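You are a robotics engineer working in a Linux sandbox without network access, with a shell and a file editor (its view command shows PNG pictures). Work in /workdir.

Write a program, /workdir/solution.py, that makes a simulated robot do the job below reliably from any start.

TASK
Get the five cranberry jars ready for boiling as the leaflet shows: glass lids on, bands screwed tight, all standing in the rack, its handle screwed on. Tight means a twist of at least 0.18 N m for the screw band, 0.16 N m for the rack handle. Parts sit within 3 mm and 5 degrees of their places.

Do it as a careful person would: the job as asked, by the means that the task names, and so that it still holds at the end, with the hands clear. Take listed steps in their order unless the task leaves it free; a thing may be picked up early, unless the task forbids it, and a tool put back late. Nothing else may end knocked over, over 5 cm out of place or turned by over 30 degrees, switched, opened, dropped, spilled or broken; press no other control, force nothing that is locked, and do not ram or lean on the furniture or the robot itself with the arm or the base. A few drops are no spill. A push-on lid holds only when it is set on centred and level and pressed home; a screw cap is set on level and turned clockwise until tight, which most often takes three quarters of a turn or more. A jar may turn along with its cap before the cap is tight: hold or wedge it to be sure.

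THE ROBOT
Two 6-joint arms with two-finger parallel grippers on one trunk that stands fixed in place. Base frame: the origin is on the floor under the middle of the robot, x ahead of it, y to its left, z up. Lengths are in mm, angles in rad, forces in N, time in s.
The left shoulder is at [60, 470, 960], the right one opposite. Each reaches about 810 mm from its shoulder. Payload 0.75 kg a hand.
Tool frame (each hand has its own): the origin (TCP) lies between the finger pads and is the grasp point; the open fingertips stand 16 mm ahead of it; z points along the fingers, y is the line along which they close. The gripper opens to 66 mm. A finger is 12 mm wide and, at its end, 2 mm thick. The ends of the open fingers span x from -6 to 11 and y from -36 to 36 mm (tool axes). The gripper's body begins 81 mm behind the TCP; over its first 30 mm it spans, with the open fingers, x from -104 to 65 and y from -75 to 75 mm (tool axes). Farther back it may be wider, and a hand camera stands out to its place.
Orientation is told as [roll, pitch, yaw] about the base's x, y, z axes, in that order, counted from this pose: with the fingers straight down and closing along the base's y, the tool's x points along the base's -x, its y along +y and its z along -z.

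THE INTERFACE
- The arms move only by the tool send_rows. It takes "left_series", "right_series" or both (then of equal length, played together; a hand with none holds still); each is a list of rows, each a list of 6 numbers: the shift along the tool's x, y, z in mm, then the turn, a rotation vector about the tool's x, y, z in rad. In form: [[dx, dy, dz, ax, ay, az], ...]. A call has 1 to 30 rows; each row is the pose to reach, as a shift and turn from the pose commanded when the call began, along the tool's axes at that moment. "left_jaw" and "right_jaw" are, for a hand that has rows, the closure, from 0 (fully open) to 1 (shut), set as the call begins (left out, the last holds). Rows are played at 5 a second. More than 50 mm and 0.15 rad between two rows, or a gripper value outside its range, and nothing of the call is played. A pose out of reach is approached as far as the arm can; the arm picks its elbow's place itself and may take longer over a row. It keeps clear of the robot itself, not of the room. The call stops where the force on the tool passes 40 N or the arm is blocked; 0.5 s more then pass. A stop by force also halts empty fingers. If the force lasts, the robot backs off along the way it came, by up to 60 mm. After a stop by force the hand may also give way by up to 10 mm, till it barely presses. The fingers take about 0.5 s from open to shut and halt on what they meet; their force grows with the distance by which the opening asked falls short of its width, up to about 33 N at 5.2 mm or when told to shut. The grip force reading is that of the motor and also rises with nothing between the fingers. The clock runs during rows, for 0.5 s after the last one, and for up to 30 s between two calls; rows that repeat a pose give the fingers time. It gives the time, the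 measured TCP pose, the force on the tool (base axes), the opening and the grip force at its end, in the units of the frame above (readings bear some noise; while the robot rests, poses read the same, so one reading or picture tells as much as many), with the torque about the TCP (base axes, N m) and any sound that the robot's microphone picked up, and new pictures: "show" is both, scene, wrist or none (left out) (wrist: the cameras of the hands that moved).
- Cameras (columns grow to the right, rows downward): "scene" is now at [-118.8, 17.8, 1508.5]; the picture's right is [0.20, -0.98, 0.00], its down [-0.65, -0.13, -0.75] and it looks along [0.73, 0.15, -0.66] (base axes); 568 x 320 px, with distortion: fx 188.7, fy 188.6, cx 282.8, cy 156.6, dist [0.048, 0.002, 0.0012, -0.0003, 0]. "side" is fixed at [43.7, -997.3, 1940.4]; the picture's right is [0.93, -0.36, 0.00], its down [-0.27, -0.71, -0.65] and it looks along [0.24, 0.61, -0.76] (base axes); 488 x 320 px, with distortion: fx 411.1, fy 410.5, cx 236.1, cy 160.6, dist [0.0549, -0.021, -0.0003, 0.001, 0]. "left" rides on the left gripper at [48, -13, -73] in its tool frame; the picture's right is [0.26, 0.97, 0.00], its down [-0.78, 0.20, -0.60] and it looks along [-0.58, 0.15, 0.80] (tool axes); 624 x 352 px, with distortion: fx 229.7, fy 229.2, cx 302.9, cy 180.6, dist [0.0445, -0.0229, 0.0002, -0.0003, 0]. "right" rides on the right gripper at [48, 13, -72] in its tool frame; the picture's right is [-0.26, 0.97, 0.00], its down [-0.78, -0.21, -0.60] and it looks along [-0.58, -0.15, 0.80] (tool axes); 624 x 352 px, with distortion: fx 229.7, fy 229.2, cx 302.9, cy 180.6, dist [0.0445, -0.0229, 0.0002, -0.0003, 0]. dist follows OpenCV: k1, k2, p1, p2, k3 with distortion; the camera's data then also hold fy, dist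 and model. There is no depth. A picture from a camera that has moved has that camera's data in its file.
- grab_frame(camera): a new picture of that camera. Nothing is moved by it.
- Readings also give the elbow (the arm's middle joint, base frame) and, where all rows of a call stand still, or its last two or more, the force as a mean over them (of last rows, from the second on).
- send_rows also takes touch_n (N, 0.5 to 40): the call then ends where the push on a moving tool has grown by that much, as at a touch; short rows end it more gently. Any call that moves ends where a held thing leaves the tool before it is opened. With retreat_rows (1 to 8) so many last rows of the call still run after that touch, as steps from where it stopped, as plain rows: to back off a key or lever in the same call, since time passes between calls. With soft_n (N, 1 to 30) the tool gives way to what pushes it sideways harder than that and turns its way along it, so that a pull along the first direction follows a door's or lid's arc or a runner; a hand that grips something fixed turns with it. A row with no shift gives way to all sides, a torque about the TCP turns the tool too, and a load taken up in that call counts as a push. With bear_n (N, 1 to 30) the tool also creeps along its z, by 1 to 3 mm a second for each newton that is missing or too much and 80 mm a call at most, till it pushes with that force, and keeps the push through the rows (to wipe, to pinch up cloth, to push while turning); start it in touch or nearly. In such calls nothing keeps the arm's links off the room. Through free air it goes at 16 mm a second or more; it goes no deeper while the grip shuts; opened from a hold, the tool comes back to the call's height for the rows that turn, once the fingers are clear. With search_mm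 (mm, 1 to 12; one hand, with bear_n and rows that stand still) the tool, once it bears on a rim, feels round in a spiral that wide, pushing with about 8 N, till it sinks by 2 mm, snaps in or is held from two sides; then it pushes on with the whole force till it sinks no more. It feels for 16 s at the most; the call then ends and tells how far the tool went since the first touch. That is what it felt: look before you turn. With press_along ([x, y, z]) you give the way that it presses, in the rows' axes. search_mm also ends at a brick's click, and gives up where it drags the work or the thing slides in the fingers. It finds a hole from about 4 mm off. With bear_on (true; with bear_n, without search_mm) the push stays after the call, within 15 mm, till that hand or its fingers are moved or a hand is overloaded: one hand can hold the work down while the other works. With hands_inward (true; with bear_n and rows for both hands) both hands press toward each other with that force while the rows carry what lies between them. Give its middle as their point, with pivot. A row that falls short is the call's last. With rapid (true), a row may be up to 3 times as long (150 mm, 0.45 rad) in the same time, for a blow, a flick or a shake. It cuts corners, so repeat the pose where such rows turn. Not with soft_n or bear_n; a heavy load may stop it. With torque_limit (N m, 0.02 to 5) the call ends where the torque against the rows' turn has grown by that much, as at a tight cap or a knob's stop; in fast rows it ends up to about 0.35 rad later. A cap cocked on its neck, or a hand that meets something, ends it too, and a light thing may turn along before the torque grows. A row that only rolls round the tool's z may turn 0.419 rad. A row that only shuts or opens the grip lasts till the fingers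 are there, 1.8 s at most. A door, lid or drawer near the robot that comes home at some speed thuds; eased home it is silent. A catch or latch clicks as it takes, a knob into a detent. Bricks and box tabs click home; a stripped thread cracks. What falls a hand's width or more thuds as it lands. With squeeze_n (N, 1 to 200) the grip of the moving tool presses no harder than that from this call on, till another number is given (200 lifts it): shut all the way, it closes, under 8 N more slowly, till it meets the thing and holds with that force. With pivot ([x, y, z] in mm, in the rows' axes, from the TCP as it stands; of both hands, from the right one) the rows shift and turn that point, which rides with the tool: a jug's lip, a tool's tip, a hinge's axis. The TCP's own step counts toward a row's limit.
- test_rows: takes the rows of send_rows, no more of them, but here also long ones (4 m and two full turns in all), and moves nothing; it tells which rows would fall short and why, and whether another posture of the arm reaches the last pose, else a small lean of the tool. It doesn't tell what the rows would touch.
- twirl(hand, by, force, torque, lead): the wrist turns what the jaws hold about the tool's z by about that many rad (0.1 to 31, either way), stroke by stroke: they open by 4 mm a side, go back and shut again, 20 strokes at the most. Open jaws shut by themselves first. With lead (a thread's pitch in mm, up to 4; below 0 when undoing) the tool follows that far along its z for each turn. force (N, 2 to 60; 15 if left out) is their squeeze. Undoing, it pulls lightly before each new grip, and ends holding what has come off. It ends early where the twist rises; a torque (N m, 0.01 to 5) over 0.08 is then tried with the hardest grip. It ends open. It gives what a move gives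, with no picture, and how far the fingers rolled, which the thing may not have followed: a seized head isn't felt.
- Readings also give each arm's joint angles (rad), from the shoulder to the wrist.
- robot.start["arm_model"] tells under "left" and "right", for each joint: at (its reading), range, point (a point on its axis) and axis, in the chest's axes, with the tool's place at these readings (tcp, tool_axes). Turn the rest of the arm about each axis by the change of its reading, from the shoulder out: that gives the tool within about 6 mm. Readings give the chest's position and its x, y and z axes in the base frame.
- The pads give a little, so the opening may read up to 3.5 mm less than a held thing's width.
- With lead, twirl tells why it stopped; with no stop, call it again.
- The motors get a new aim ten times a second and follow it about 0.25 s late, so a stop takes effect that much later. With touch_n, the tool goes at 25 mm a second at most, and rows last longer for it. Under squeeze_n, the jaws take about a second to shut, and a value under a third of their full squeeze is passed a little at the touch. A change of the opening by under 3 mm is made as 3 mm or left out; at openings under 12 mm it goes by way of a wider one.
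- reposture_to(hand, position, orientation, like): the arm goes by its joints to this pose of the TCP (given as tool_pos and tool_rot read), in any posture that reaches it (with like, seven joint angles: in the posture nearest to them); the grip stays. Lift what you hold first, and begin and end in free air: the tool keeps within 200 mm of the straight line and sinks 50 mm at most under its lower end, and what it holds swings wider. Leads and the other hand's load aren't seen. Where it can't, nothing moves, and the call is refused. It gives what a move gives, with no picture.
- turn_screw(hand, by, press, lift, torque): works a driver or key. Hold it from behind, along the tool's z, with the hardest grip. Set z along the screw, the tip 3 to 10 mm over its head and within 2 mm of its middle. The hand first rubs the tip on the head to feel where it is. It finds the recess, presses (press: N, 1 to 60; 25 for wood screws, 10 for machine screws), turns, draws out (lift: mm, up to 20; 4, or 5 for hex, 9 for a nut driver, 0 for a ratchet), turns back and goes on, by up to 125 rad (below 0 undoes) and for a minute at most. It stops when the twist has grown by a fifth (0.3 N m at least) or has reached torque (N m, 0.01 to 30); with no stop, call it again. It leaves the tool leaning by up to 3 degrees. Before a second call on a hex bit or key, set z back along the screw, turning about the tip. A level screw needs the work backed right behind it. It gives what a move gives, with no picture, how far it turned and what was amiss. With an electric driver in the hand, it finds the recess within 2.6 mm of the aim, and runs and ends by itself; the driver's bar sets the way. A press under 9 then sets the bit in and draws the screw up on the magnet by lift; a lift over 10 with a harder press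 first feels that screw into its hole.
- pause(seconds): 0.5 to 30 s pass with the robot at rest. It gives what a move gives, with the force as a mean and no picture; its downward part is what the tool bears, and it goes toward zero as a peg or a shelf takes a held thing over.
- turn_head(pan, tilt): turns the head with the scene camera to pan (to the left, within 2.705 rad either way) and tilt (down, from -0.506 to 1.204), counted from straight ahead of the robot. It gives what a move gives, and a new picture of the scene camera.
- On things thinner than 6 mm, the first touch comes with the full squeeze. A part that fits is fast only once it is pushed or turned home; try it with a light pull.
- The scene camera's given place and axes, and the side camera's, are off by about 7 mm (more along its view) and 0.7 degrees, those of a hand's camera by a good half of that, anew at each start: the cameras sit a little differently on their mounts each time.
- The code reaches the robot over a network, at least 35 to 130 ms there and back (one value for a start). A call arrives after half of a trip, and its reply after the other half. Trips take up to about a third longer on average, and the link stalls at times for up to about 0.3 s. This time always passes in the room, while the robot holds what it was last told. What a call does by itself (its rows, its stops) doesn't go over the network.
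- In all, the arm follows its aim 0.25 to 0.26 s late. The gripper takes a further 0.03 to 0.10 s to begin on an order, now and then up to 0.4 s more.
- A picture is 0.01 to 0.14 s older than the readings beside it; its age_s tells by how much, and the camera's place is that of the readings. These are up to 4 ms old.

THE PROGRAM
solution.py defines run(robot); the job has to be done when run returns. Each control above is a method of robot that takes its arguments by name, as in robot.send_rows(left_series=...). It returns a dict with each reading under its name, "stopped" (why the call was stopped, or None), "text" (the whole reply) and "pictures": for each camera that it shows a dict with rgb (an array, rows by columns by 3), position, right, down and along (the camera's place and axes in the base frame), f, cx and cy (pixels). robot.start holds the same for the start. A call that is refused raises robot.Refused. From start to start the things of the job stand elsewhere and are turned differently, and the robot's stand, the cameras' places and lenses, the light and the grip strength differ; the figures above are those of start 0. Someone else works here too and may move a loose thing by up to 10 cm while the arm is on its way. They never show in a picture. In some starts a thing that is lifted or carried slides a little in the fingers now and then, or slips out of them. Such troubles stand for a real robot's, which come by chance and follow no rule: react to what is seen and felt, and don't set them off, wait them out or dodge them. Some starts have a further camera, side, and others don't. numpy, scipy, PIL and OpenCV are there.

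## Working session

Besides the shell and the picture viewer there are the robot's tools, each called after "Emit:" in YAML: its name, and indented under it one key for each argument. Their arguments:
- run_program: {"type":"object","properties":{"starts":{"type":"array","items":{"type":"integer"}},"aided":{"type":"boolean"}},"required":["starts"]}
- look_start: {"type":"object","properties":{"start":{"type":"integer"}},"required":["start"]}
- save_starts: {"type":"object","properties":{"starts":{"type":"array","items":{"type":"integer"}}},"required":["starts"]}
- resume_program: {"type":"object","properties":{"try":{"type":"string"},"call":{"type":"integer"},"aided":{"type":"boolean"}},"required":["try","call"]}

Start 0 reads:
clock: 0.0
left_tool_pos: [305.7, 179.1, 1077.0]
left_tool_rot: [0.016, 0.012, -0.002]
left_wrist_force: [-0.2, -0.9, -0.1]
left_wrist_torque: [0.05, 0.01, -0.01]
left_grip_width: 65.9
left_grasp_force: 0.1
left_joint angles: [0.869, 0.089, 0.0, 1.405, 0.0, 1.669, 0.866]
left_elbow: [115.1, 404.0, 1253.9]
right_tool_pos: [356.9, -677.0, 1002.3]
right_tool_rot: [0.016, 0.023, -0.004]
right_wrist_force: [0.2, -0.1, -0.2]
right_wrist_torque: [-0.02, 0.01, -0.02]
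right_grip_width: 65.9
right_grasp_force: 0.0
right_joint angles: [-0.609, 0.044, 0.0, 1.712, 0.0, 1.414, -0.606]
right_elbow: [118.9, -511.0, 1257.0]
chest position: [-0.0, -0.0, 959.8]
chest axes: [[1.0, 0.0, 0.0], [0.0, 1.0, 0.0], [0.0, 0.0, 1.0]]
head pan, tilt: [0.199, 0.726]
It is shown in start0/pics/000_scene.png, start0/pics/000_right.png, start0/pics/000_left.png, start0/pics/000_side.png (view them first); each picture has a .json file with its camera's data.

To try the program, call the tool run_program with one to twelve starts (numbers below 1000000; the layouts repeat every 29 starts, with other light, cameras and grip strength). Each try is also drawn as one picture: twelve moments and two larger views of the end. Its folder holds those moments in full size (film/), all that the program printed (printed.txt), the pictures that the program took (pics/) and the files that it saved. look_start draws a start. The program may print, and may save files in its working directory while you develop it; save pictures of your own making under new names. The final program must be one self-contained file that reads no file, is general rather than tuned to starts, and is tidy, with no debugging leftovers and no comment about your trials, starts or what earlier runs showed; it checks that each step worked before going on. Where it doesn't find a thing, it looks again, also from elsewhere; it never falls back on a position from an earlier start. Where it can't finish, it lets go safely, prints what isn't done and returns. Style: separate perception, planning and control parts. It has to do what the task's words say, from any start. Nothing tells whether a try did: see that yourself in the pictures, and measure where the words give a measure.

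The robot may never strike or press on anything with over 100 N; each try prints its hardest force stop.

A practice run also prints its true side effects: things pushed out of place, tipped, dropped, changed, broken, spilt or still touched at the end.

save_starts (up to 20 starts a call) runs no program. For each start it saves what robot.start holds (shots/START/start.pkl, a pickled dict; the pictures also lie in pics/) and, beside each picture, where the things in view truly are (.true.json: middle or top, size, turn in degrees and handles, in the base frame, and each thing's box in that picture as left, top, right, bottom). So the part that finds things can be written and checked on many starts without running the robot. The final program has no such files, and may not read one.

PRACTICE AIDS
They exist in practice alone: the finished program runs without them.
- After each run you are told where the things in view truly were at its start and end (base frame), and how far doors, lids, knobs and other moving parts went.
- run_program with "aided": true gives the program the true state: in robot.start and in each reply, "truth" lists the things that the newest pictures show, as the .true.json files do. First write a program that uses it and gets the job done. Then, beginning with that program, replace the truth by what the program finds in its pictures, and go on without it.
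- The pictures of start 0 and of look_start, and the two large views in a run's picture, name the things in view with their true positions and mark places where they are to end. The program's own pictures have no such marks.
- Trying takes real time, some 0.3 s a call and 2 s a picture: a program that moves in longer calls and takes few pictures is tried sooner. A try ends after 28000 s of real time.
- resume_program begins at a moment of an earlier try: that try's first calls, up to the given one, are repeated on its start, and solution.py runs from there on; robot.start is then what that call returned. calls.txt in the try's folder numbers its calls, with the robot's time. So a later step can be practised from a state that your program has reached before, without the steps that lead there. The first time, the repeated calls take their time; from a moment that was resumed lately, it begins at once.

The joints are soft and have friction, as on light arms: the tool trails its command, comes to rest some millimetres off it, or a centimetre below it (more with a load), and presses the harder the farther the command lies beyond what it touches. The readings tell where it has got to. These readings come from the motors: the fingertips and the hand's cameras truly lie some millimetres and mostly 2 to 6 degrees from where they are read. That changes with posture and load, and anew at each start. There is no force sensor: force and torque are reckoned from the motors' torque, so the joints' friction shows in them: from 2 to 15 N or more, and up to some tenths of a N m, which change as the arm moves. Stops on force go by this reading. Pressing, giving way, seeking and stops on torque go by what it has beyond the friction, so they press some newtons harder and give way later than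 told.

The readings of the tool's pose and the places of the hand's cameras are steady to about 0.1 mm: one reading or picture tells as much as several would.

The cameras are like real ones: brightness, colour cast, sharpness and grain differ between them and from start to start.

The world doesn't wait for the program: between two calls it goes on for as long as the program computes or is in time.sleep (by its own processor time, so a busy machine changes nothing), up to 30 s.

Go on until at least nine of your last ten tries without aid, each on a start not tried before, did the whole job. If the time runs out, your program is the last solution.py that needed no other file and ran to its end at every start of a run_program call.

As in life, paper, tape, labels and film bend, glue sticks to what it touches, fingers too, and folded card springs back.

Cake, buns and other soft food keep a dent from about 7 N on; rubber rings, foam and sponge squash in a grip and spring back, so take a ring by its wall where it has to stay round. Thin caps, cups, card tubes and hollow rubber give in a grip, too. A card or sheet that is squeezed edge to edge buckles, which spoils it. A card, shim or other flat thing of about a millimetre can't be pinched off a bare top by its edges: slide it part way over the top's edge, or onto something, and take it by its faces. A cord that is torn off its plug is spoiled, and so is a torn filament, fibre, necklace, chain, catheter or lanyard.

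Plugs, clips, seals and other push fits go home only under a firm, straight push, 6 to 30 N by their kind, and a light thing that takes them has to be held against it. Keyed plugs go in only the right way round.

```bash
cd /workdir; ls -laR . | head -100; nproc; free -g; python3 --version
```

```text
.:
total 16
drwxr-xr-x  4 agent agent 4096 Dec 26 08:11 .
drwxr-xr-x 22 root  root  4096 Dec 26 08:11 ..
drwxr-xr-x  2 agent agent 4096 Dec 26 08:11 pics
drwxr-xr-x  3 agent agent 4096 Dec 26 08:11 start0

./pics:
total 8
drwxr-xr-x 2 agent agent 4096 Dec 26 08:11 .
drwxr-xr-x 4 agent agent 4096 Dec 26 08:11 ..

./start0:
total 12
drwxr-xr-x 3 agent agent 4096 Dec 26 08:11 .
drwxr-xr-x 4 agent agent 4096 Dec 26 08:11 ..
drwxr-xr-x 2 agent agent 4096 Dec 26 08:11 pics

./start0/pics:
total 1132
drwxr-xr-x 2 agent agent   4096 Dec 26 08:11 .
drwxr-xr-x 3 agent agent   4096 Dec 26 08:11 ..
-rw-r--r-- 1 agent agent    275 Jan  1  1970 000_left.json
-rw-r--r-- 1 agent agent 290357 Jan  1  1970 000_left.png
-rw-r--r-- 1 agent agent    275 Jan  1  1970 000_right.json
-rw-r--r-- 1 agent agent 285531 Jan  1  1970 000_right.png
-rw-r--r-- 1 agent agent    272 Jan  1  1970 000_scene.json
-rw-r--r-- 1 agent agent 284775 Jan  1  1970 000_scene.png
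-rw-r--r-- 1 agent agent    273 Jan  1  1970 000_side.json
-rw-r--r-- 1 agent agent 267311 Jan  1  1970 000_side.png
2
               total        used        free      shared  buff/cache   available
Mem:               3           0           3           0           0           3
Swap:              0           0           0
Python 3.13.15
```

View /workdir/start0/pics/000_scene.png

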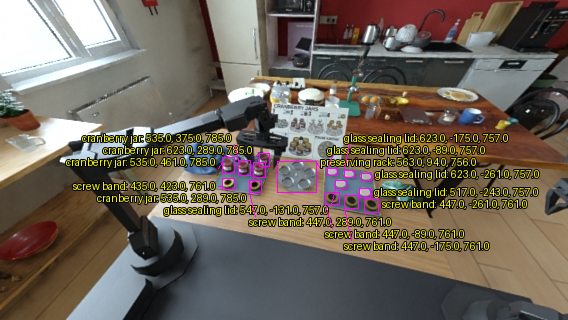

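View /workdir/start0/pics/000_right.png

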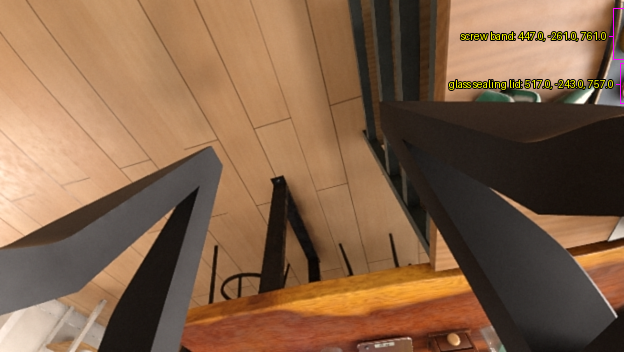

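View /workdir/start0/pics/000_left.png

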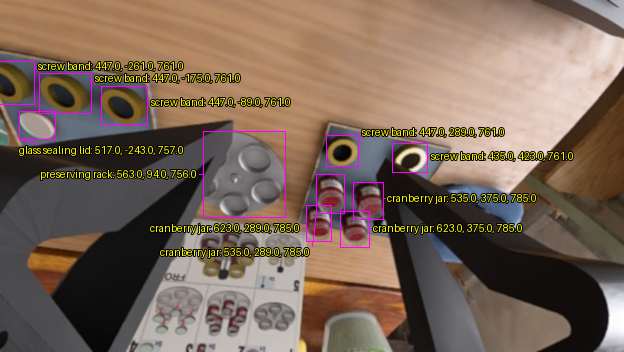

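View /workdir/start0/pics/000_side.png

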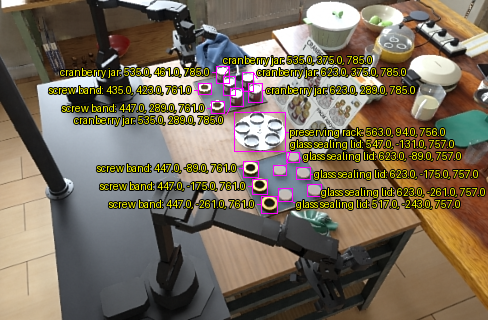

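Emit:
save_starts:
  starts: [0,1,2,3,4,5,6,7,8,9,10,11,12,13,14,15,16,17,18,19]

```text
shots/0: start.pkl, pics/000_scene.true.json, pics/000_right.true.json, pics/000_left.true.json, pics/000_side.true.json
shots/1: start.pkl, pics/000_scene.true.json, pics/000_right.true.json, pics/000_left.true.json, pics/000_side.true.json
shots/2: start.pkl, pics/000_scene.true.json, pics/000_right.true.json, pics/000_left.true.json, pics/000_side.true.json
shots/3: start.pkl, pics/000_scene.true.json, pics/000_right.true.json, pics/000_left.true.json, pics/000_side.true.json
shots/4: start.pkl, pics/000_scene.true.json, pics/000_right.true.json, pics/000_left.true.json, pics/000_side.true.json
shots/5: start.pkl, pics/000_scene.true.json, pics/000_right.true.json, pics/000_left.true.json, pics/000_side.true.json
shots/6: start.pkl, pics/000_scene.true.json, pics/000_right.true.json, pics/000_left.true.json, pics/000_side.true.json
shots/7: start.pkl, pics/000_scene.true.json, pics/000_right.true.json, pics/000_left.true.json, pics/000_side.true.json
shots/8: start.pkl, pics/000_scene.true.json, pics/000_right.true.json, pics/000_left.true.json, pics/000_side.true.json
shots/9: start.pkl, pics/000_scene.true.json, pics/000_right.true.json, pics/000_left.true.json, pics/000_side.true.json
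shots/10: start.pkl, pics/000_scene.true.json, pics/000_right.true.json, pics/000_left.true.json, pics/000_side.true.json
shots/11: start.pkl, pics/000_scene.true.json, pics/000_right.true.json, pics/000_left.true.json, pics/000_side.true.json
shots/12: start.pkl, pics/000_scene.true.json, pics/000_right.true.json, pics/000_left.true.json, pics/000_side.true.json
shots/13: start.pkl, pics/000_scene.true.json, pics/000_right.true.json, pics/000_left.true.json, pics/000_side.true.json
shots/14: start.pkl, pics/000_scene.true.json, pics/000_right.true.json, pics/000_left.true.json, pics/000_side.true.json
shots/15: start.pkl, pics/000_scene.true.json, pics/000_right.true.json, pics/000_left.true.json, pics/000_side.true.json
shots/16: start.pkl, pics/000_scene.true.json, pics/000_right.true.json, pics/000_left.true.json, pics/000_side.true.json
shots/17: start.pkl, pics/000_scene.true.json, pics/000_right.true.json, pics/000_left.true.json, pics/000_side.true.json
shots/18: start.pkl, pics/000_scene.true.json, pics/000_right.true.json, pics/000_left.true.json, pics/000_side.true.json
shots/19: start.pkl, pics/000_scene.true.json, pics/000_right.true.json, pics/000_left.true.json, pics/000_side.true.json
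```

```bash
cd /workdir; cat start0/pics/*.json; pip list 2>/dev/null; which gcc g++ cc
```

```text
{"position": [258.2, 165.2, 1150.4], "right": [-0.2517, 0.9676, 0.0179], "down": [0.7839, 0.1931, 0.5901], "along": [0.5675, 0.1625, -0.8071], "f": 229.7, "cx": 302.9, "cy": 180.6, "fy": 229.2, "dist": [0.0445, -0.0229, 0.0002, -0.0003, 0], "model": "radial", "age_s": 0.046}{"position": [310.0, -665.0, 1076.4], "right": [0.261, 0.9653, 0.009], "down": [0.7876, -0.2184, 0.5763], "along": [0.5582, -0.1433, -0.8172], "f": 229.7, "cx": 302.9, "cy": 180.6, "fy": 229.2, "dist": [0.0445, -0.0229, 0.0002, -0.0003, 0], "model": "radial", "age_s": 0.035}{"position": [-118.8, 17.8, 1508.5], "right": [0.1978, -0.9802, 0.0], "down": [-0.6511, -0.1314, -0.7475], "along": [0.7328, 0.1478, -0.6642], "f": 188.7, "cx": 282.8, "cy": 156.6, "fy": 188.6, "dist": [0.048, 0.002, 0.0012, -0.0003, 0], "model": "radial", "age_s": 0.039}{"position": [43.7, -997.3, 1940.4], "right": [0.9324, -0.3614, 0.0], "down": [-0.2733, -0.7051, -0.6543], "along": [0.2365, 0.6101, -0.7562], "f": 411.1, "cx": 236.1, "cy": 160.6, "fy": 410.5, "dist": [0.0549, -0.021, -0.0003, 0.001, 0], "model": "radial", "age_s": 0.039}which: no gcc in (/usr/local/sbin:/usr/local/bin:/usr/sbin:/usr/bin:/sbin:/bin)
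which: no g++ in (/usr/local/sbin:/usr/local/bin:/usr/sbin:/usr/bin:/sbin:/bin)
which: no cc in (/usr/local/sbin:/usr/local/bin:/usr/sbin:/usr/bin:/sbin:/bin)
```

Emit:
save_starts:
  starts: [20,21,22,23,24,25,26,27,28,29,30,31,32,33,34,35,36,37,38,39]

```text
shots/20: start.pkl, pics/000_scene.true.json, pics/000_right.true.json, pics/000_left.true.json, pics/000_side.true.json
shots/21: start.pkl, pics/000_scene.true.json, pics/000_right.true.json, pics/000_left.true.json, pics/000_side.true.json
shots/22: start.pkl, pics/000_scene.true.json, pics/000_right.true.json, pics/000_left.true.json, pics/000_side.true.json
shots/23: start.pkl, pics/000_scene.true.json, pics/000_right.true.json, pics/000_left.true.json, pics/000_side.true.json
shots/24: start.pkl, pics/000_scene.true.json, pics/000_right.true.json, pics/000_left.true.json, pics/000_side.true.json
shots/25: start.pkl, pics/000_scene.true.json, pics/000_right.true.json, pics/000_left.true.json, pics/000_side.true.json
shots/26: start.pkl, pics/000_scene.true.json, pics/000_right.true.json, pics/000_left.true.json, pics/000_side.true.json
shots/27: start.pkl, pics/000_scene.true.json, pics/000_right.true.json, pics/000_left.true.json, pics/000_side.true.json
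shots/28: start.pkl, pics/000_scene.true.json, pics/000_right.true.json, pics/000_left.true.json, pics/000_side.true.json
shots/29: start.pkl, pics/000_scene.true.json, pics/000_right.true.json, pics/000_left.true.json, pics/000_side.true.json
shots/30: start.pkl, pics/000_scene.true.json, pics/000_right.true.json, pics/000_left.true.json, pics/000_side.true.json
shots/31: start.pkl, pics/000_scene.true.json, pics/000_right.true.json, pics/000_left.true.json, pics/000_side.true.json
shots/32: start.pkl, pics/000_scene.true.json, pics/000_right.true.json, pics/000_left.true.json, pics/000_side.true.json
shots/33: start.pkl, pics/000_scene.true.json, pics/000_right.true.json, pics/000_left.true.json, pics/000_side.true.json
shots/34: start.pkl, pics/000_scene.true.json, pics/000_right.true.json, pics/000_left.true.json, pics/000_side.true.json
shots/35: start.pkl, pics/000_scene.true.json, pics/000_right.true.json, pics/000_left.true.json, pics/000_side.true.json
shots/36: start.pkl, pics/000_scene.true.json, pics/000_right.true.json, pics/000_left.true.json, pics/000_side.true.json
shots/37: start.pkl, pics/000_scene.true.json, pics/000_right.true.json, pics/000_left.true.json, pics/000_side.true.json
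shots/38: start.pkl, pics/000_scene.true.json, pics/000_right.true.json, pics/000_left.true.json, pics/000_side.true.json
shots/39: start.pkl, pics/000_scene.true.json, pics/000_right.true.json, pics/000_left.true.json, pics/000_side.true.json
```

```bash
cd /workdir; ls shots/0 shots/0/pics; cat shots/0/pics/000_scene.true.json; echo; cat shots/0/pics/000_left.true.json; echo; python3 -c "
import pickle,numpy as np, scipy, cv2, PIL
print(np.__version__, scipy.__version__, cv2.__version__, PIL.__version__)
s=pickle.load(open('shots/0/start.pkl','rb'))
for k,v in s.items():
    if k=='pictures':
        for c,p in v.items():
            print(c,{kk:(vv if kk!='rgb' else vv.shape) for kk,vv in p.items()})
    else: print(k,':',v)
"; python3 -c "import matplotlib; print(matplotlib.__version__)"; python3 -c "import torch"; python3 -c "import sklearn"; ls /usr/local/lib/python3.13/site-packages
```

```text
shots/0:
pics
start.pkl

shots/0/pics:
000_left.json
000_left.png
000_left.true.json
000_right.json
000_right.png
000_right.true.json
000_scene.json
000_scene.png
000_scene.true.json
000_side.json
000_side.png
000_side.true.json
{"time_s": 0.0, "things": [{"name": "preserving rack", "centre": [563.0, 94.0, 756.0], "size": [208.0, 208.0, 22.0], "yaw": -86.0, "tilt": 0, "foot_top_z": [745.0, 767.0], "box": [277, 161, 316, 192]}, {"name": "cranberry jar", "centre": [623.0, 375.0, 785.0], "size": [54.0, 54.0, 68.0], "yaw": -90.0, "tilt": 0, "foot_top_z": [751.0, 819.0]}, {"name": "glass sealing lid", "centre": [623.0, -89.0, 757.0], "size": [49.0, 49.0, 13.0], "yaw": -90.0, "tilt": 0, "foot_top_z": [751.0, 764.0], "box": [327, 168, 337, 175]}, {"name": "cranberry jar", "centre": [623.0, 289.0, 785.0], "size": [54.0, 54.0, 68.0], "yaw": -90.0, "tilt": 0, "foot_top_z": [751.0,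 819.0], "box": [259, 153, 269, 166]}, {"name": "glass sealing lid", "centre": [623.0, -175.0, 757.0], "size": [49.0, 49.0, 13.0], "yaw": -90.0, "tilt": 0, "foot_top_z": [751.0, 764.0], "box": [344, 170, 354, 177]}, {"name": "cranberry jar", "centre": [535.0, 461.0, 785.0], "size": [54.0, 54.0, 68.0], "yaw": -90.0, "tilt": 0, "foot_top_z": [751.0, 819.0], "box": [222, 157, 234, 173]}, {"name": "glass sealing lid", "centre": [623.0, -261.0, 757.0], "size": [49.0, 49.0, 13.0], "yaw": -90.0, "tilt": 0, "foot_top_z": [751.0, 764.0], "box": [361, 173, 371, 180]}, {"name": "cranberry jar", "centre": [535.0, 375.0, 785.0], "size": [54.0, 54.0, 68.0], "yaw": -90.0, "tilt": 0, "foot_top_z": [751.0, 819.0], "box": [238, 160, 250, 175]}, {"name": "glass sealing lid", "centre": [547.0, -131.0, 757.0], "size": [49.0, 49.0, 13.0], "yaw": -156.0, "tilt": 0, "foot_top_z": [751.0, 764.0], "box": [335, 180, 346, 188]}, {"name": "cranberry jar", "centre": [535.0, 289.0, 785.0], "size": [54.0, 54.0, 68.0], "yaw": -90.0, "tilt": 0, "foot_top_z": [751.0, 819.0], "box": [253, 162, 265, 177]}, {"name": "glass sealing lid", "centre": [517.0, -243.0, 757.0], "size": [49.0, 49.0, 13.0], "yaw": 75.0, "tilt": 0, "foot_top_z": [751.0, 764.0], "box": [359, 188, 370, 197]}, {"name": "screw band", "centre": [435.0, 423.0, 761.0], "size": [56.0, 56.0, 20.0], "yaw": 35.0, "tilt": 0, "foot_top_z": [751.0, 770.0], "box": [222, 178, 234, 189]}, {"name": "screw band", "centre": [447.0, 289.0, 761.0], "size": [56.0, 56.0, 20.0], "yaw": -90.0, "tilt": 0, "foot_top_z": [751.0, 770.0], "box": [249, 180, 261, 192]}, {"name": "screw band", "centre": [447.0, -89.0, 761.0], "size": [56.0, 56.0, 20.0], "yaw": -90.0, "tilt": 0, "foot_top_z": [751.0, 770.0], "box": [325, 192, 339, 204]}, {"name": "screw band", "centre":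 [447.0, -175.0, 761.0], "size": [56.0, 56.0, 20.0], "yaw": -90.0, "tilt": 0, "foot_top_z": [751.0, 770.0], "box": [344, 195, 358, 208]}, {"name": "screw band", "centre": [447.0, -261.0, 761.0], "size": [56.0, 56.0, 20.0], "yaw": -90.0, "tilt": 0, "foot_top_z": [751.0, 770.0], "box": [364, 198, 378, 212]}]}
{"time_s": 0.0, "things": [{"name": "preserving rack", "centre": [563.0, 94.0, 756.0], "size": [208.0, 208.0, 22.0], "yaw": -86.0, "tilt": 0, "foot_top_z": [745.0, 767.0], "box": [203, 131, 285, 217]}, {"name": "cranberry jar", "centre": [623.0, 375.0, 785.0], "size": [54.0, 54.0, 68.0], "yaw": -90.0, "tilt": 0, "foot_top_z": [751.0, 819.0], "box": [340, 211, 369, 247]}, {"name": "glass sealing lid", "centre": [623.0, -89.0, 757.0], "size": [49.0, 49.0, 13.0], "yaw": -90.0, "tilt": 0, "foot_top_z": [751.0, 764.0]}, {"name": "cranberry jar", "centre": [623.0, 289.0, 785.0], "size": [54.0, 54.0, 68.0], "yaw": -90.0, "tilt": 0, "foot_top_z": [751.0, 819.0], "box": [306, 205, 331, 241]}, {"name": "glass sealing lid", "centre": [623.0, -175.0, 757.0], "size": [49.0, 49.0, 13.0], "yaw": -90.0, "tilt": 0, "foot_top_z": [751.0, 764.0]}, {"name": "cranberry jar", "centre": [535.0, 461.0, 785.0], "size": [54.0, 54.0, 68.0], "yaw": -90.0, "tilt": 0, "foot_top_z": [751.0, 819.0]}, {"name": "glass sealing lid", "centre": [623.0, -261.0, 757.0], "size": [49.0, 49.0, 13.0], "yaw": -90.0, "tilt": 0, "foot_top_z": [751.0, 764.0]}, {"name": "cranberry jar", "centre": [535.0, 375.0, 785.0], "size": [54.0, 54.0, 68.0], "yaw": -90.0, "tilt": 0, "foot_top_z": [751.0, 819.0], "box": [353, 182, 383, 219]}, {"name": "glass sealing lid", "centre": [547.0, -131.0, 757.0], "size": [49.0, 49.0, 13.0], "yaw": -156.0, "tilt": 0, "foot_top_z": [751.0, 764.0]}, {"name": "cranberry jar", "centre": [535.0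, 289.0, 785.0], "size": [54.0, 54.0, 68.0], "yaw": -90.0, "tilt": 0, "foot_top_z": [751.0, 819.0], "box": [316, 174, 344, 213]}, {"name": "glass sealing lid", "centre": [517.0, -243.0, 757.0], "size": [49.0, 49.0, 13.0], "yaw": 75.0, "tilt": 0, "foot_top_z": [751.0, 764.0], "box": [19, 111, 55, 139]}, {"name": "screw band", "centre": [435.0, 423.0, 761.0], "size": [56.0, 56.0, 20.0], "yaw": 35.0, "tilt": 0, "foot_top_z": [751.0, 770.0], "box": [392, 143, 427, 172]}, {"name": "screw band", "centre": [447.0, 289.0, 761.0], "size": [56.0, 56.0, 20.0], "yaw": -90.0, "tilt": 0, "foot_top_z": [751.0, 770.0], "box": [326, 135, 358, 166]}, {"name": "screw band", "centre": [447.0, -89.0, 761.0], "size": [56.0, 56.0, 20.0], "yaw": -90.0, "tilt": 0, "foot_top_z": [751.0, 770.0], "box": [101, 86, 147, 124]}, {"name": "screw band", "centre": [447.0, -175.0, 761.0], "size": [56.0, 56.0, 20.0], "yaw": -90.0, "tilt": 0, "foot_top_z": [751.0, 770.0], "box": [39, 73, 91, 113]}, {"name": "screw band", "centre": [447.0, -261.0, 761.0], "size": [56.0, 56.0, 20.0], "yaw": -90.0, "tilt": 0, "foot_top_z": [751.0, 770.0], "box": [-18, 61, 34, 104]}]}
2.3.5 1.16.1 4.12.0 12.3.0
stopped : None
text : clock: 0.0
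left_tool_pos: [305.7, 179.1, 1077.0]
left_tool_rot: [0.016, 0.012, -0.002]
left_wrist_force: [-0.2, -0.9, -0.1]
left_wrist_torque: [0.05, 0.01, -0.01]
left_grip_width: 65.9
left_grasp_force: 0.1
left_joint angles: [0.869, 0.089, 0.0, 1.405, 0.0, 1.669, 0.866]
left_elbow: [115.1, 404.0, 1253.9]
right_tool_pos: [356.9, -677.0, 1002.3]
right_tool_rot: [0.016, 0.023, -0.004]
right_wrist_force: [0.2, -0.1, -0.2]
right_wrist_torque: [-0.02, 0.01, -0.02]
right_grip_width: 65.9
right_grasp_force: 0.0
right_joint angles: [-0.609, 0.044, 0.0, 1.712, 0.0, 1.414, -0.606]
right_elbow: [118.9, -511.0, 1257.0]
chest position: [-0.0, -0.0, 959.8]
chest axes: [[1.0, 0.0, 0.0], [0.0, 1.0, 0.0], [0.0, 0.0, 1.0]]
head pan, tilt: [0.199, 0.726]
clock : 0.0
left_tool_pos : [305.7, 179.1, 1077.0]
left_tool_rot : [0.016, 0.012, -0.002]
left_wrist_force : [-0.2, -0.9, -0.1]
left_wrist_torque : [0.05, 0.01, -0.01]
left_grip_width : 65.9
left_grasp_force : 0.1
left_joint angles : [0.869, 0.089, 0.0, 1.405, 0.0, 1.669, 0.866]
left_elbow : [115.1, 404.0, 1253.9]
right_tool_pos : [356.9, -677.0, 1002.3]
right_tool_rot : [0.016, 0.023, -0.004]
right_wrist_force : [0.2, -0.1, -0.2]
right_wrist_torque : [-0.02, 0.01, -0.02]
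right_grip_width : 65.9
right_grasp_force : 0.0
right_joint angles : [-0.609, 0.044, 0.0, 1.712, 0.0, 1.414, -0.606]
right_elbow : [118.9, -511.0, 1257.0]
chest position : [-0.0, -0.0, 959.8]
chest axes : [[1.0, 0.0, 0.0], [0.0, 1.0, 0.0], [0.0, 0.0, 1.0]]
head pan, tilt : [0.199, 0.726]
scene {'position': array([-118.8,   17.8, 1508.5]), 'right': array([ 0.1978, -0.9802,  0.    ]), 'down': array([-0.6511, -0.1314, -0.7475]), 'along': array([ 0.7328,  0.1478, -0.6642]), 'f': 188.7, 'cx': 282.8, 'cy': 156.6, 'fy': 188.6, 'dist': array([ 0.048 ,  0.002 ,  0.0012, -0.0003,  0.    ]), 'model': 'radial', 'age_s': 0.039, 'rgb': (320, 568, 3)}
right {'position': array([ 310. , -665. , 1076.4]), 'right': array([0.261 , 0.9653, 0.009 ]), 'down': array([ 0.7876, -0.2184,  0.5763]), 'along': array([ 0.5582, -0.1433, -0.8172]), 'f': 229.7, 'cx': 302.9, 'cy': 180.6, 'fy': 229.2, 'dist': array([ 0.0445, -0.0229,  0.0002, -0.0003,  0.    ]), 'model': 'radial', 'age_s': 0.035, 'rgb': (352, 624, 3)}
left {'position': array([ 258.2,  165.2, 1150.4]), 'right': array([-0.2517,  0.9676,  0.0179]), 'down': array([0.7839, 0.1931, 0.5901]), 'along': array([ 0.5675,  0.1625, -0.8071]), 'f': 229.7, 'cx': 302.9, 'cy': 180.6, 'fy': 229.2, 'dist': array([ 0.0445, -0.0229,  0.0002, -0.0003,  0.    ]), 'model': 'radial', 'age_s': 0.046, 'rgb': (352, 624, 3)}
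side {'position': array([  43.7, -997.3, 1940.4]), 'right': array([ 0.9324, -0.3614,  0.    ]), 'down': array([-0.2733, -0.7051, -0.6543]), 'along': array([ 0.2365,  0.6101, -0.7562]), 'f': 411.1, 'cx': 236.1, 'cy': 160.6, 'fy': 410.5, 'dist': array([ 0.0549, -0.021 , -0.0003,  0.001 ,  0.    ]), 'model': 'radial', 'age_s': 0.039, 'rgb': (320, 488, 3)}
arm_model : {'left': {'at': [0.86935, 0.08831, 0.00017, 1.40482, 0.00017, 1.66906, 0.86603], 'range': [[-3.05433, 3.05433], [-1.81514, 1.22173], [0.0, 0.0], [0.03491, 3.10669], [-3.05433, 3.05433], [-1.8326, 2.19911], [-3.05433, 3.05433]], 'point': [[60.0, 470.0, -48.0], [60.0, 470.0, 0.0], [60.0, 470.0, 0.0], [115.3, 404.5, 293.6], [244.0, 252.2, 309.1], [308.3, 176.0, 316.9], [306.9, 177.6, 212.1]], 'axis': [[0.0, 0.0, -1.0], [0.7639, 0.6453, 0.0], [0.0, 0.0, 0.0], [0.7639, 0.6453, 0.0], [-0.6433, 0.7616, -0.0776], [0.764, 0.6453, -0.0002], [0.0134, -0.0156, 0.9998]], 'slides': [False, False, False, False, False, False, False], 'tcp': [305.7, 179.1, 117.1], 'tool_axes': [[-0.9999, 0.0024, 0.0127], [0.0026, 0.9999, 0.0155], [-0.0126, 0.0156, -0.9998]]}, 'right': {'at': [-0.60877, 0.04328, 0.0, 1.71217, -0.00035, 1.41389, -0.60615], 'range': [[-3.05433, 3.05433], [-1.81514, 1.22173], [0.0, 0.0], [0.03491, 3.10669], [-3.05433, 3.05433], [-1.8326, 2.19911], [-3.05433, 3.05433]], 'point': [[60.0, -470.0, -48.1], [60.0, -470.0, 0.0], [60.0, -470.0, 0.0], [119.5, -511.5, 297.1], [280.7, -623.9, 260.4], [361.4, -680.1, 242.0], [359.0, -678.5, 137.3]], 'axis': [[0.0, 0.0, 1.0], [0.5718, 0.8204, 0.0], [0.0, 0.0, 0.0], [0.5718, 0.8204, 0.0], [0.8064, -0.5621, -0.1837], [0.5718, 0.8204, -0.0004], [-0.0231, 0.0156, -0.9996]], 'slides': [False, False, False, False, False, False, False], 'tcp': [356.9, -677.0, 42.4], 'tool_axes': [[-0.9997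, 0.0031, 0.0223], [0.0035, 0.9999, 0.0156], [-0.0223, 0.0156, -0.9996]]}}Traceback (most recent call last):
  File "<string>", line 1, in <module>
    import matplotlib; print(matplotlib.__version__)
    ^^^^^^^^^^^^^^^^^
ModuleNotFoundError: No module named 'matplotlib'
Traceback (most recent call last):
  File "<string>", line 1, in <module>
    import torch
ModuleNotFoundError: No module named 'torch'
Traceback (most recent call last):
  File "<string>", line 1, in <module>
    import sklearn
ModuleNotFoundError: No module named 'sklearn'
```

```bash
cd /workdir; mkdir -p dev view; cat > dev/mont.py <<'E'
import sys,cv2,numpy as np
def mont(files,out,cols=2,scale=1.0,crop=None,label=True):
    ims=[]
    for f in files:
        im=cv2.imread(f) if isinstance(f,str) else f
        if im is None: continue
        if crop: im=im[crop[1]:crop[3],crop[0]:crop[2]]
        im=cv2.resize(im,None,fx=scale,fy=scale,interpolation=cv2.INTER_CUBIC if scale>=1 else cv2.INTER_AREA)
        if label and isinstance(f,str): cv2.putText(im,f[-34:],(3,14),0,0.45,(0,255,255),1)
        ims.append(im)
    h=max(i.shape[0] for i in ims); w=max(i.shape[1] for i in ims)
    rows=(len(ims)+cols-1)//cols
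    M=np.zeros((rows*h,cols*w,3),np.uint8)
    for k,i in enumerate(ims):
        M[(k//cols)*h:(k//cols)*h+i.shape[0],(k%cols)*w:(k%cols)*w+i.shape[1]]=i
    cv2.imwrite(out,M)
if __name__=='__main__':
    import argparse
    a=argparse.ArgumentParser(); a.add_argument('out'); a.add_argument('files',nargs='+'); a.add_argument('-c',type=int,default=2); a.add_argument('-s',type=float,default=1); a.add_argument('--crop',type=int,nargs=4)
    a=a.parse_args(); mont(a.files,a.out,a.c,a.s,a.crop)
E
python3 dev/mont.py view/a.png shots/0/pics/000_scene.png -c 1 -s 5 --crop 190 90 430 230
python3 dev/mont.py view/b.png shots/0/pics/000_side.png -c 1 -s 5 --crop 160 40 400 240
python3 - <<'E'
import json,glob
for s in range(40):
    th={}
    cams=[]
    for f in glob.glob(f'/workdir/shots/{s}/pics/*.true.json'):
        cams.append(f.split('_')[-1][:-10])
        for t in json.load(open(f))['things']:
            th[(t['name'],tuple(t['centre']))]=t
    from collections import Counter
    print(s,sorted(cams),dict(Counter(k[0] for k in th)))
    if s<6:
        for k in sorted(th): print('   ',k,th[k]['size'],th[k]['yaw'],th[k]['tilt'],th[k]['foot_top_z'],[kk for kk in th[k] if kk not in('name','centre','size','yaw','tilt','foot_top_z','box')])
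E
```

```text
0 ['left', 'right', 'scene', 'side'] {'preserving rack': 1, 'cranberry jar': 5, 'glass sealing lid': 5, 'screw band': 5}
    ('cranberry jar', (535.0, 289.0, 785.0)) [54.0, 54.0, 68.0] -90.0 0 [751.0, 819.0] []
    ('cranberry jar', (535.0, 375.0, 785.0)) [54.0, 54.0, 68.0] -90.0 0 [751.0, 819.0] []
    ('cranberry jar', (535.0, 461.0, 785.0)) [54.0, 54.0, 68.0] -90.0 0 [751.0, 819.0] []
    ('cranberry jar', (623.0, 289.0, 785.0)) [54.0, 54.0, 68.0] -90.0 0 [751.0, 819.0] []
    ('cranberry jar', (623.0, 375.0, 785.0)) [54.0, 54.0, 68.0] -90.0 0 [751.0, 819.0] []
    ('glass sealing lid', (517.0, -243.0, 757.0)) [49.0, 49.0, 13.0] 75.0 0 [751.0, 764.0] []
    ('glass sealing lid', (547.0, -131.0, 757.0)) [49.0, 49.0, 13.0] -156.0 0 [751.0, 764.0] []
    ('glass sealing lid', (623.0, -261.0, 757.0)) [49.0, 49.0, 13.0] -90.0 0 [751.0, 764.0] []
    ('glass sealing lid', (623.0, -175.0, 757.0)) [49.0, 49.0, 13.0] -90.0 0 [751.0, 764.0] []
    ('glass sealing lid', (623.0, -89.0, 757.0)) [49.0, 49.0, 13.0] -90.0 0 [751.0, 764.0] []
    ('preserving rack', (563.0, 94.0, 756.0)) [208.0, 208.0, 22.0] -86.0 0 [745.0, 767.0] []
    ('screw band', (435.0, 423.0, 761.0)) [56.0, 56.0, 20.0] 35.0 0 [751.0, 770.0] []
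    ('screw band', (447.0, -261.0, 761.0)) [56.0, 56.0, 20.0] -90.0 0 [751.0, 770.0] []
    ('screw band', (447.0, -175.0, 761.0)) [56.0, 56.0, 20.0] -90.0 0 [751.0, 770.0] []
    ('screw band', (447.0, -89.0, 761.0)) [56.0, 56.0, 20.0] -90.0 0 [751.0, 770.0] []
    ('screw band', (447.0, 289.0, 761.0)) [56.0, 56.0, 20.0] -90.0 0 [751.0, 770.0] []
1 ['left', 'right', 'scene', 'side'] {'preserving rack': 1, 'cranberry jar': 5, 'glass sealing lid': 5, 'screw band': 5}
    ('cranberry jar', (535.0, 289.0, 785.0)) [54.0, 54.0, 68.0] -90.0 0 [751.0, 819.0] []
    ('cranberry jar', (535.0, 375.0, 785.0)) [54.0, 54.0, 68.0] -90.0 0 [751.0, 819.0] []
    ('cranberry jar', (535.0, 461.0, 785.0)) [54.0, 54.0, 68.0] -90.0 0 [751.0, 819.0] []
    ('cranberry jar', (623.0, 289.0, 785.0)) [54.0, 54.0, 68.0] -90.0 0 [751.0, 819.0] []
    ('cranberry jar', (623.0, 375.0, 785.0)) [54.0, 54.0, 68.0] -90.0 0 [751.0, 819.0] []
    ('glass sealing lid', (535.0, -89.0, 757.0)) [49.0, 49.0, 13.0] -90.0 0 [751.0, 764.0] []
    ('glass sealing lid', (552.0, -249.0, 757.0)) [49.0, 49.0, 13.0] -126.0 0 [751.0, 764.0] []
    ('glass sealing lid', (623.0, -89.0, 757.0)) [49.0, 49.0, 13.0] -90.0 0 [751.0, 764.0] []
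    ('glass sealing lid', (637.0, -173.0, 757.0)) [49.0, 49.0, 13.0] -180.0 0 [751.0, 764.0] []
    ('glass sealing lid', (646.0, -251.0, 757.0)) [49.0, 49.0, 13.0] 96.0 0 [751.0, 764.0] []
    ('preserving rack', (572.0, 94.0, 756.0)) [208.0, 208.0, 22.0] -94.0 0 [745.0, 767.0] []
    ('screw band', (447.0, -261.0, 761.0)) [56.0, 56.0, 20.0] -90.0 0 [751.0, 770.0] []
    ('screw band', (447.0, -175.0, 761.0)) [56.0, 56.0, 20.0] -90.0 0 [751.0, 770.0] []
    ('screw band', (447.0, -89.0, 761.0)) [56.0, 56.0, 20.0] -90.0 0 [751.0, 770.0] []
    ('screw band', (447.0, 375.0, 761.0)) [56.0, 56.0, 20.0] -90.0 0 [751.0, 770.0] []
    ('screw band', (455.0, 282.0, 761.0)) [56.0, 56.0, 20.0] -138.0 0 [751.0, 770.0] []
2 ['left', 'right', 'scene', 'side'] {'preserving rack': 1, 'cranberry jar': 5, 'glass sealing lid': 5, 'screw band': 5}
    ('cranberry jar', (535.0, 239.0, 785.0)) [54.0, 54.0, 68.0] -90.0 0 [751.0, 819.0] []
    ('cranberry jar', (535.0, 325.0, 785.0)) [54.0, 54.0, 68.0] -90.0 0 [751.0, 819.0] []
    ('cranberry jar', (535.0, 411.0, 785.0)) [54.0, 54.0, 68.0] -90.0 0 [751.0, 819.0] []
    ('cranberry jar', (623.0, 239.0, 785.0)) [54.0, 54.0, 68.0] -90.0 0 [751.0, 819.0] []
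    ('cranberry jar', (623.0, 325.0, 785.0)) [54.0, 54.0, 68.0] -90.0 0 [751.0, 819.0] []
    ('glass sealing lid', (535.0, -139.0, 757.0)) [49.0, 49.0, 13.0] -90.0 0 [751.0, 764.0] []
    ('glass sealing lid', (551.0, -325.0, 757.0)) [49.0, 49.0, 13.0] -93.0 0 [751.0, 764.0] []
    ('glass sealing lid', (553.0, -251.0, 757.0)) [49.0, 49.0, 13.0] 42.0 0 [751.0, 764.0] []
    ('glass sealing lid', (623.0, -139.0, 757.0)) [49.0, 49.0, 13.0] -90.0 0 [751.0, 764.0] []
    ('glass sealing lid', (646.0, -297.0, 757.0)) [49.0, 49.0, 13.0] -47.0 0 [751.0, 764.0] []
    ('preserving rack', (495.0, 70.0, 756.0)) [208.0, 208.0, 22.0] -89.0 0 [745.0, 767.0] []
    ('screw band', (433.0, 381.0, 761.0)) [56.0, 56.0, 20.0] -163.0 0 [751.0, 770.0] []
    ('screw band', (447.0, -311.0, 761.0)) [56.0, 56.0, 20.0] -90.0 0 [751.0, 770.0] []
    ('screw band', (447.0, -225.0, 761.0)) [56.0, 56.0, 20.0] -90.0 0 [751.0, 770.0] []
    ('screw band', (447.0, -139.0, 761.0)) [56.0, 56.0, 20.0] -90.0 0 [751.0, 770.0] []
    ('screw band', (447.0, 239.0, 761.0)) [56.0, 56.0, 20.0] -90.0 0 [751.0, 770.0] []
3 ['left', 'right', 'scene', 'side'] {'preserving rack': 1, 'cranberry jar': 5, 'glass sealing lid': 5, 'screw band': 5}
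    ('cranberry jar', (458.0, 423.0, 785.0)) [54.0, 54.0, 68.0] 169.0 0 [751.0, 819.0] []
    ('cranberry jar', (535.0, 289.0, 785.0)) [54.0, 54.0, 68.0] -90.0 0 [751.0, 819.0] []
    ('cranberry jar', (535.0, 375.0, 785.0)) [54.0, 54.0, 68.0] -90.0 0 [751.0, 819.0] []
    ('cranberry jar', (623.0, 375.0, 785.0)) [54.0, 54.0, 68.0] -90.0 0 [751.0, 819.0] []
    ('cranberry jar', (624.0, 302.0, 785.0)) [54.0, 54.0, 68.0] -177.0 0 [751.0, 819.0] []
    ('glass sealing lid', (528.0, -225.0, 757.0)) [49.0, 49.0, 13.0] 72.0 0 [751.0, 764.0] []
    ('glass sealing lid', (535.0, -89.0, 757.0)) [49.0, 49.0, 13.0] -90.0 0 [751.0, 764.0] []
    ('glass sealing lid', (604.0, -269.0, 757.0)) [49.0, 49.0, 13.0] 81.0 0 [751.0, 764.0] []
    ('glass sealing lid', (623.0, -89.0, 757.0)) [49.0, 49.0, 13.0] -90.0 0 [751.0, 764.0] []
    ('glass sealing lid', (646.0, -163.0, 757.0)) [49.0, 49.0, 13.0] 32.0 0 [751.0, 764.0] []
    ('preserving rack', (564.0, 114.0, 756.0)) [208.0, 208.0, 22.0] -89.0 0 [745.0, 767.0] []
    ('screw band', (281.0, 377.0, 755.0)) [56.0, 56.0, 20.0] -80.0 0 [745.0, 764.0] []
    ('screw band', (447.0, -261.0, 761.0)) [56.0, 56.0, 20.0] -90.0 0 [751.0, 770.0] []
    ('screw band', (447.0, -175.0, 761.0)) [56.0, 56.0, 20.0] -90.0 0 [751.0, 770.0] []
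    ('screw band', (447.0, -89.0, 761.0)) [56.0, 56.0, 20.0] -90.0 0 [751.0, 770.0] []
    ('screw band', (447.0, 289.0, 761.0)) [56.0, 56.0, 20.0] -90.0 0 [751.0, 770.0] []
4 ['left', 'right', 'scene', 'side'] {'preserving rack': 1, 'cranberry jar': 5, 'glass sealing lid': 5, 'screw band': 5}
    ('cranberry jar', (535.0, 289.0, 785.0)) [54.0, 54.0, 68.0] -90.0 0 [751.0, 819.0] []
    ('cranberry jar', (535.0, 461.0, 785.0)) [54.0, 54.0, 68.0] -90.0 0 [751.0, 819.0] []
    ('cranberry jar', (542.0, 390.0, 785.0)) [54.0, 54.0, 68.0] 96.0 0 [751.0, 819.0] []
    ('cranberry jar', (623.0, 289.0, 785.0)) [54.0, 54.0, 68.0] -90.0 0 [751.0, 819.0] []
    ('cranberry jar', (623.0, 375.0, 785.0)) [54.0, 54.0, 68.0] -90.0 0 [751.0, 819.0] []
    ('glass sealing lid', (535.0, -175.0, 757.0)) [49.0, 49.0, 13.0] -90.0 0 [751.0, 764.0] []
    ('glass sealing lid', (535.0, -89.0, 757.0)) [49.0, 49.0, 13.0] -90.0 0 [751.0, 764.0] []
    ('glass sealing lid', (543.0, -243.0, 757.0)) [49.0, 49.0, 13.0] 9.0 0 [751.0, 764.0] []
    ('glass sealing lid', (623.0, -89.0, 757.0)) [49.0, 49.0, 13.0] -90.0 0 [751.0, 764.0] []
    ('glass sealing lid', (640.0, -230.0, 757.0)) [49.0, 49.0, 13.0] -15.0 0 [751.0, 764.0] []
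    ('preserving rack', (577.0, 102.0, 756.0)) [208.0, 208.0, 22.0] -90.0 0 [745.0, 767.0] []
    ('screw band', (442.0, 437.0, 761.0)) [56.0, 56.0, 20.0] -51.0 0 [751.0, 770.0] []
    ('screw band', (447.0, -261.0, 761.0)) [56.0, 56.0, 20.0] -90.0 0 [751.0, 770.0] []
    ('screw band', (447.0, -175.0, 761.0)) [56.0, 56.0, 20.0] -90.0 0 [751.0, 770.0] []
    ('screw band', (447.0, -89.0, 761.0)) [56.0, 56.0, 20.0] -90.0 0 [751.0, 770.0] []
    ('screw band', (447.0, 289.0, 761.0)) [56.0, 56.0, 20.0] -90.0 0 [751.0, 770.0] []
5 ['left', 'right', 'scene', 'side'] {'preserving rack': 1, 'cranberry jar': 5, 'glass sealing lid': 5, 'screw band': 5}
    ('cranberry jar', (508.0, 461.0, 785.0)) [54.0, 54.0, 68.0] -88.0 0 [751.0, 819.0] []
    ('cranberry jar', (535.0, 289.0, 785.0)) [54.0, 54.0, 68.0] -90.0 0 [751.0, 819.0] []
    ('cranberry jar', (535.0, 375.0, 785.0)) [54.0, 54.0, 68.0] -90.0 0 [751.0, 819.0] []
    ('cranberry jar', (623.0, 289.0, 785.0)) [54.0, 54.0, 68.0] -90.0 0 [751.0, 819.0] []
    ('cranberry jar', (639.0, 362.0, 785.0)) [54.0, 54.0, 68.0] -2.0 0 [751.0, 819.0] []
    ('glass sealing lid', (535.0, -89.0, 757.0)) [49.0, 49.0, 13.0] -90.0 0 [751.0, 764.0] []
    ('glass sealing lid', (541.0, -250.0, 757.0)) [49.0, 49.0, 13.0] 96.0 0 [751.0, 764.0] []
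    ('glass sealing lid', (594.0, -166.0, 757.0)) [49.0, 49.0, 13.0] 157.0 0 [751.0, 764.0] []
    ('glass sealing lid', (619.0, -257.0, 757.0)) [49.0, 49.0, 13.0] -153.0 0 [751.0, 764.0] []
    ('glass sealing lid', (623.0, -89.0, 757.0)) [49.0, 49.0, 13.0] -90.0 0 [751.0, 764.0] []
    ('preserving rack', (568.0, 104.0, 756.0)) [208.0, 208.0, 22.0] -89.0 0 [745.0, 767.0] []
    ('screw band', (438.0, -85.0, 761.0)) [56.0, 56.0, 20.0] 59.0 0 [751.0, 770.0] []
    ('screw band', (447.0, -261.0, 761.0)) [56.0, 56.0, 20.0] -90.0 0 [751.0, 770.0] []
    ('screw band', (447.0, 289.0, 761.0)) [56.0, 56.0, 20.0] -90.0 0 [751.0, 770.0] []
    ('screw band', (447.0, 375.0, 761.0)) [56.0, 56.0, 20.0] -90.0 0 [751.0, 770.0] []
    ('screw band', (463.0, -187.0, 761.0)) [56.0, 56.0, 20.0] -94.0 0 [751.0, 770.0] []
6 ['left', 'right', 'scene', 'side'] {'preserving rack': 1, 'cranberry jar': 5, 'glass sealing lid': 5, 'screw band': 5}
7 ['left', 'right', 'scene', 'side'] {'preserving rack': 1, 'cranberry jar': 5, 'glass sealing lid': 5, 'screw band': 5}
8 ['left', 'right', 'scene', 'side'] {'preserving rack': 1, 'cranberry jar': 5, 'glass sealing lid': 5, 'screw band': 5}
9 ['left', 'right', 'scene', 'side'] {'preserving rack': 1, 'cranberry jar': 5, 'glass sealing lid': 5, 'screw band': 5}
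10 ['left', 'right', 'scene', 'side'] {'preserving rack': 1, 'cranberry jar': 5, 'glass sealing lid': 5, 'screw band': 5}
11 ['left', 'right', 'scene', 'side'] {'preserving rack': 1, 'cranberry jar': 5, 'glass sealing lid': 5, 'screw band': 5}
12 ['left', 'right', 'scene', 'side'] {'preserving rack': 1, 'cranberry jar': 5, 'glass sealing lid': 5, 'screw band': 5}
13 ['left', 'right', 'scene', 'side'] {'preserving rack': 1, 'cranberry jar': 5, 'glass sealing lid': 5, 'screw band': 5}
14 ['left', 'right', 'scene', 'side'] {'preserving rack': 1, 'cranberry jar': 5, 'glass sealing lid': 5, 'screw band': 5}
15 ['left', 'right', 'scene', 'side'] {'preserving rack': 1, 'cranberry jar': 5, 'glass sealing lid': 5, 'screw band': 5}
16 ['left', 'right', 'scene', 'side'] {'preserving rack': 1, 'cranberry jar': 5, 'glass sealing lid': 5, 'screw band': 5}
17 ['left', 'right', 'scene', 'side'] {'preserving rack': 1, 'cranberry jar': 5, 'glass sealing lid': 5, 'screw band': 5}
18 ['left', 'right', 'scene', 'side'] {'preserving rack': 1, 'cranberry jar': 5, 'glass sealing lid': 5, 'screw band': 5}
19 ['left', 'right', 'scene', 'side'] {'preserving rack': 1, 'cranberry jar': 5, 'glass sealing lid': 5, 'screw band': 5}
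20 ['left', 'right', 'scene', 'side'] {'preserving rack': 1, 'cranberry jar': 5, 'glass sealing lid': 5, 'screw band': 5}
21 ['left', 'right', 'scene', 'side'] {'preserving rack': 1, 'cranberry jar': 5, 'glass sealing lid': 5, 'screw band': 5}
22 ['left', 'right', 'scene', 'side'] {'preserving rack': 1, 'cranberry jar': 5, 'glass sealing lid': 5, 'screw band': 5}
23 ['left', 'right', 'scene', 'side'] {'preserving rack': 1, 'cranberry jar': 5, 'glass sealing lid': 5, 'screw band': 5}
24 ['left', 'right', 'scene', 'side'] {'preserving rack': 1, 'cranberry jar': 5, 'glass sealing lid': 5, 'screw band': 5}
25 ['left', 'right', 'scene', 'side'] {'preserving rack': 1, 'cranberry jar': 5, 'glass sealing lid': 5, 'screw band': 5}
26 ['left', 'right', 'scene', 'side'] {'preserving rack': 1, 'cranberry jar': 5, 'glass sealing lid': 5, 'screw band': 5}
27 ['left', 'right', 'scene', 'side'] {'preserving rack': 1, 'cranberry jar': 5, 'glass sealing lid': 5, 'screw band': 5}
28 ['left', 'right', 'scene', 'side'] {'preserving rack': 1, 'cranberry jar': 5, 'glass sealing lid': 5, 'screw band': 5}
29 ['left', 'right', 'scene', 'side'] {'preserving rack': 1, 'cranberry jar': 5, 'glass sealing lid': 5, 'screw band': 5}
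30 ['left', 'right', 'scene', 'side'] {'preserving rack': 1, 'cranberry jar': 5, 'glass sealing lid': 5, 'screw band': 5}
31 ['left', 'right', 'scene', 'side'] {'preserving rack': 1, 'cranberry jar': 5, 'glass sealing lid': 5, 'screw band': 5}
32 ['left', 'right', 'scene', 'side'] {'preserving rack': 1, 'cranberry jar': 5, 'glass sealing lid': 5, 'screw band': 5}
33 ['left', 'right', 'scene', 'side'] {'preserving rack': 1, 'cranberry jar': 5, 'glass sealing lid': 5, 'screw band': 5}
34 ['left', 'right', 'scene', 'side'] {'preserving rack': 1, 'cranberry jar': 5, 'glass sealing lid': 5, 'screw band': 5}
35 ['left', 'right', 'scene', 'side'] {'preserving rack': 1, 'cranberry jar': 5, 'glass sealing lid': 5, 'screw band': 5}
36 ['left', 'right', 'scene', 'side'] {'preserving rack': 1, 'cranberry jar': 5, 'glass sealing lid': 5, 'screw band': 5}
37 ['left', 'right', 'scene', 'side'] {'preserving rack': 1, 'cranberry jar': 5, 'glass sealing lid': 5, 'screw band': 5}
38 ['left', 'right', 'scene', 'side'] {'preserving rack': 1, 'cranberry jar': 5, 'glass sealing lid': 5, 'screw band': 5}
39 ['left', 'right', 'scene', 'side'] {'preserving rack': 1, 'cranberry jar': 5, 'glass sealing lid': 5, 'screw band': 5}
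```

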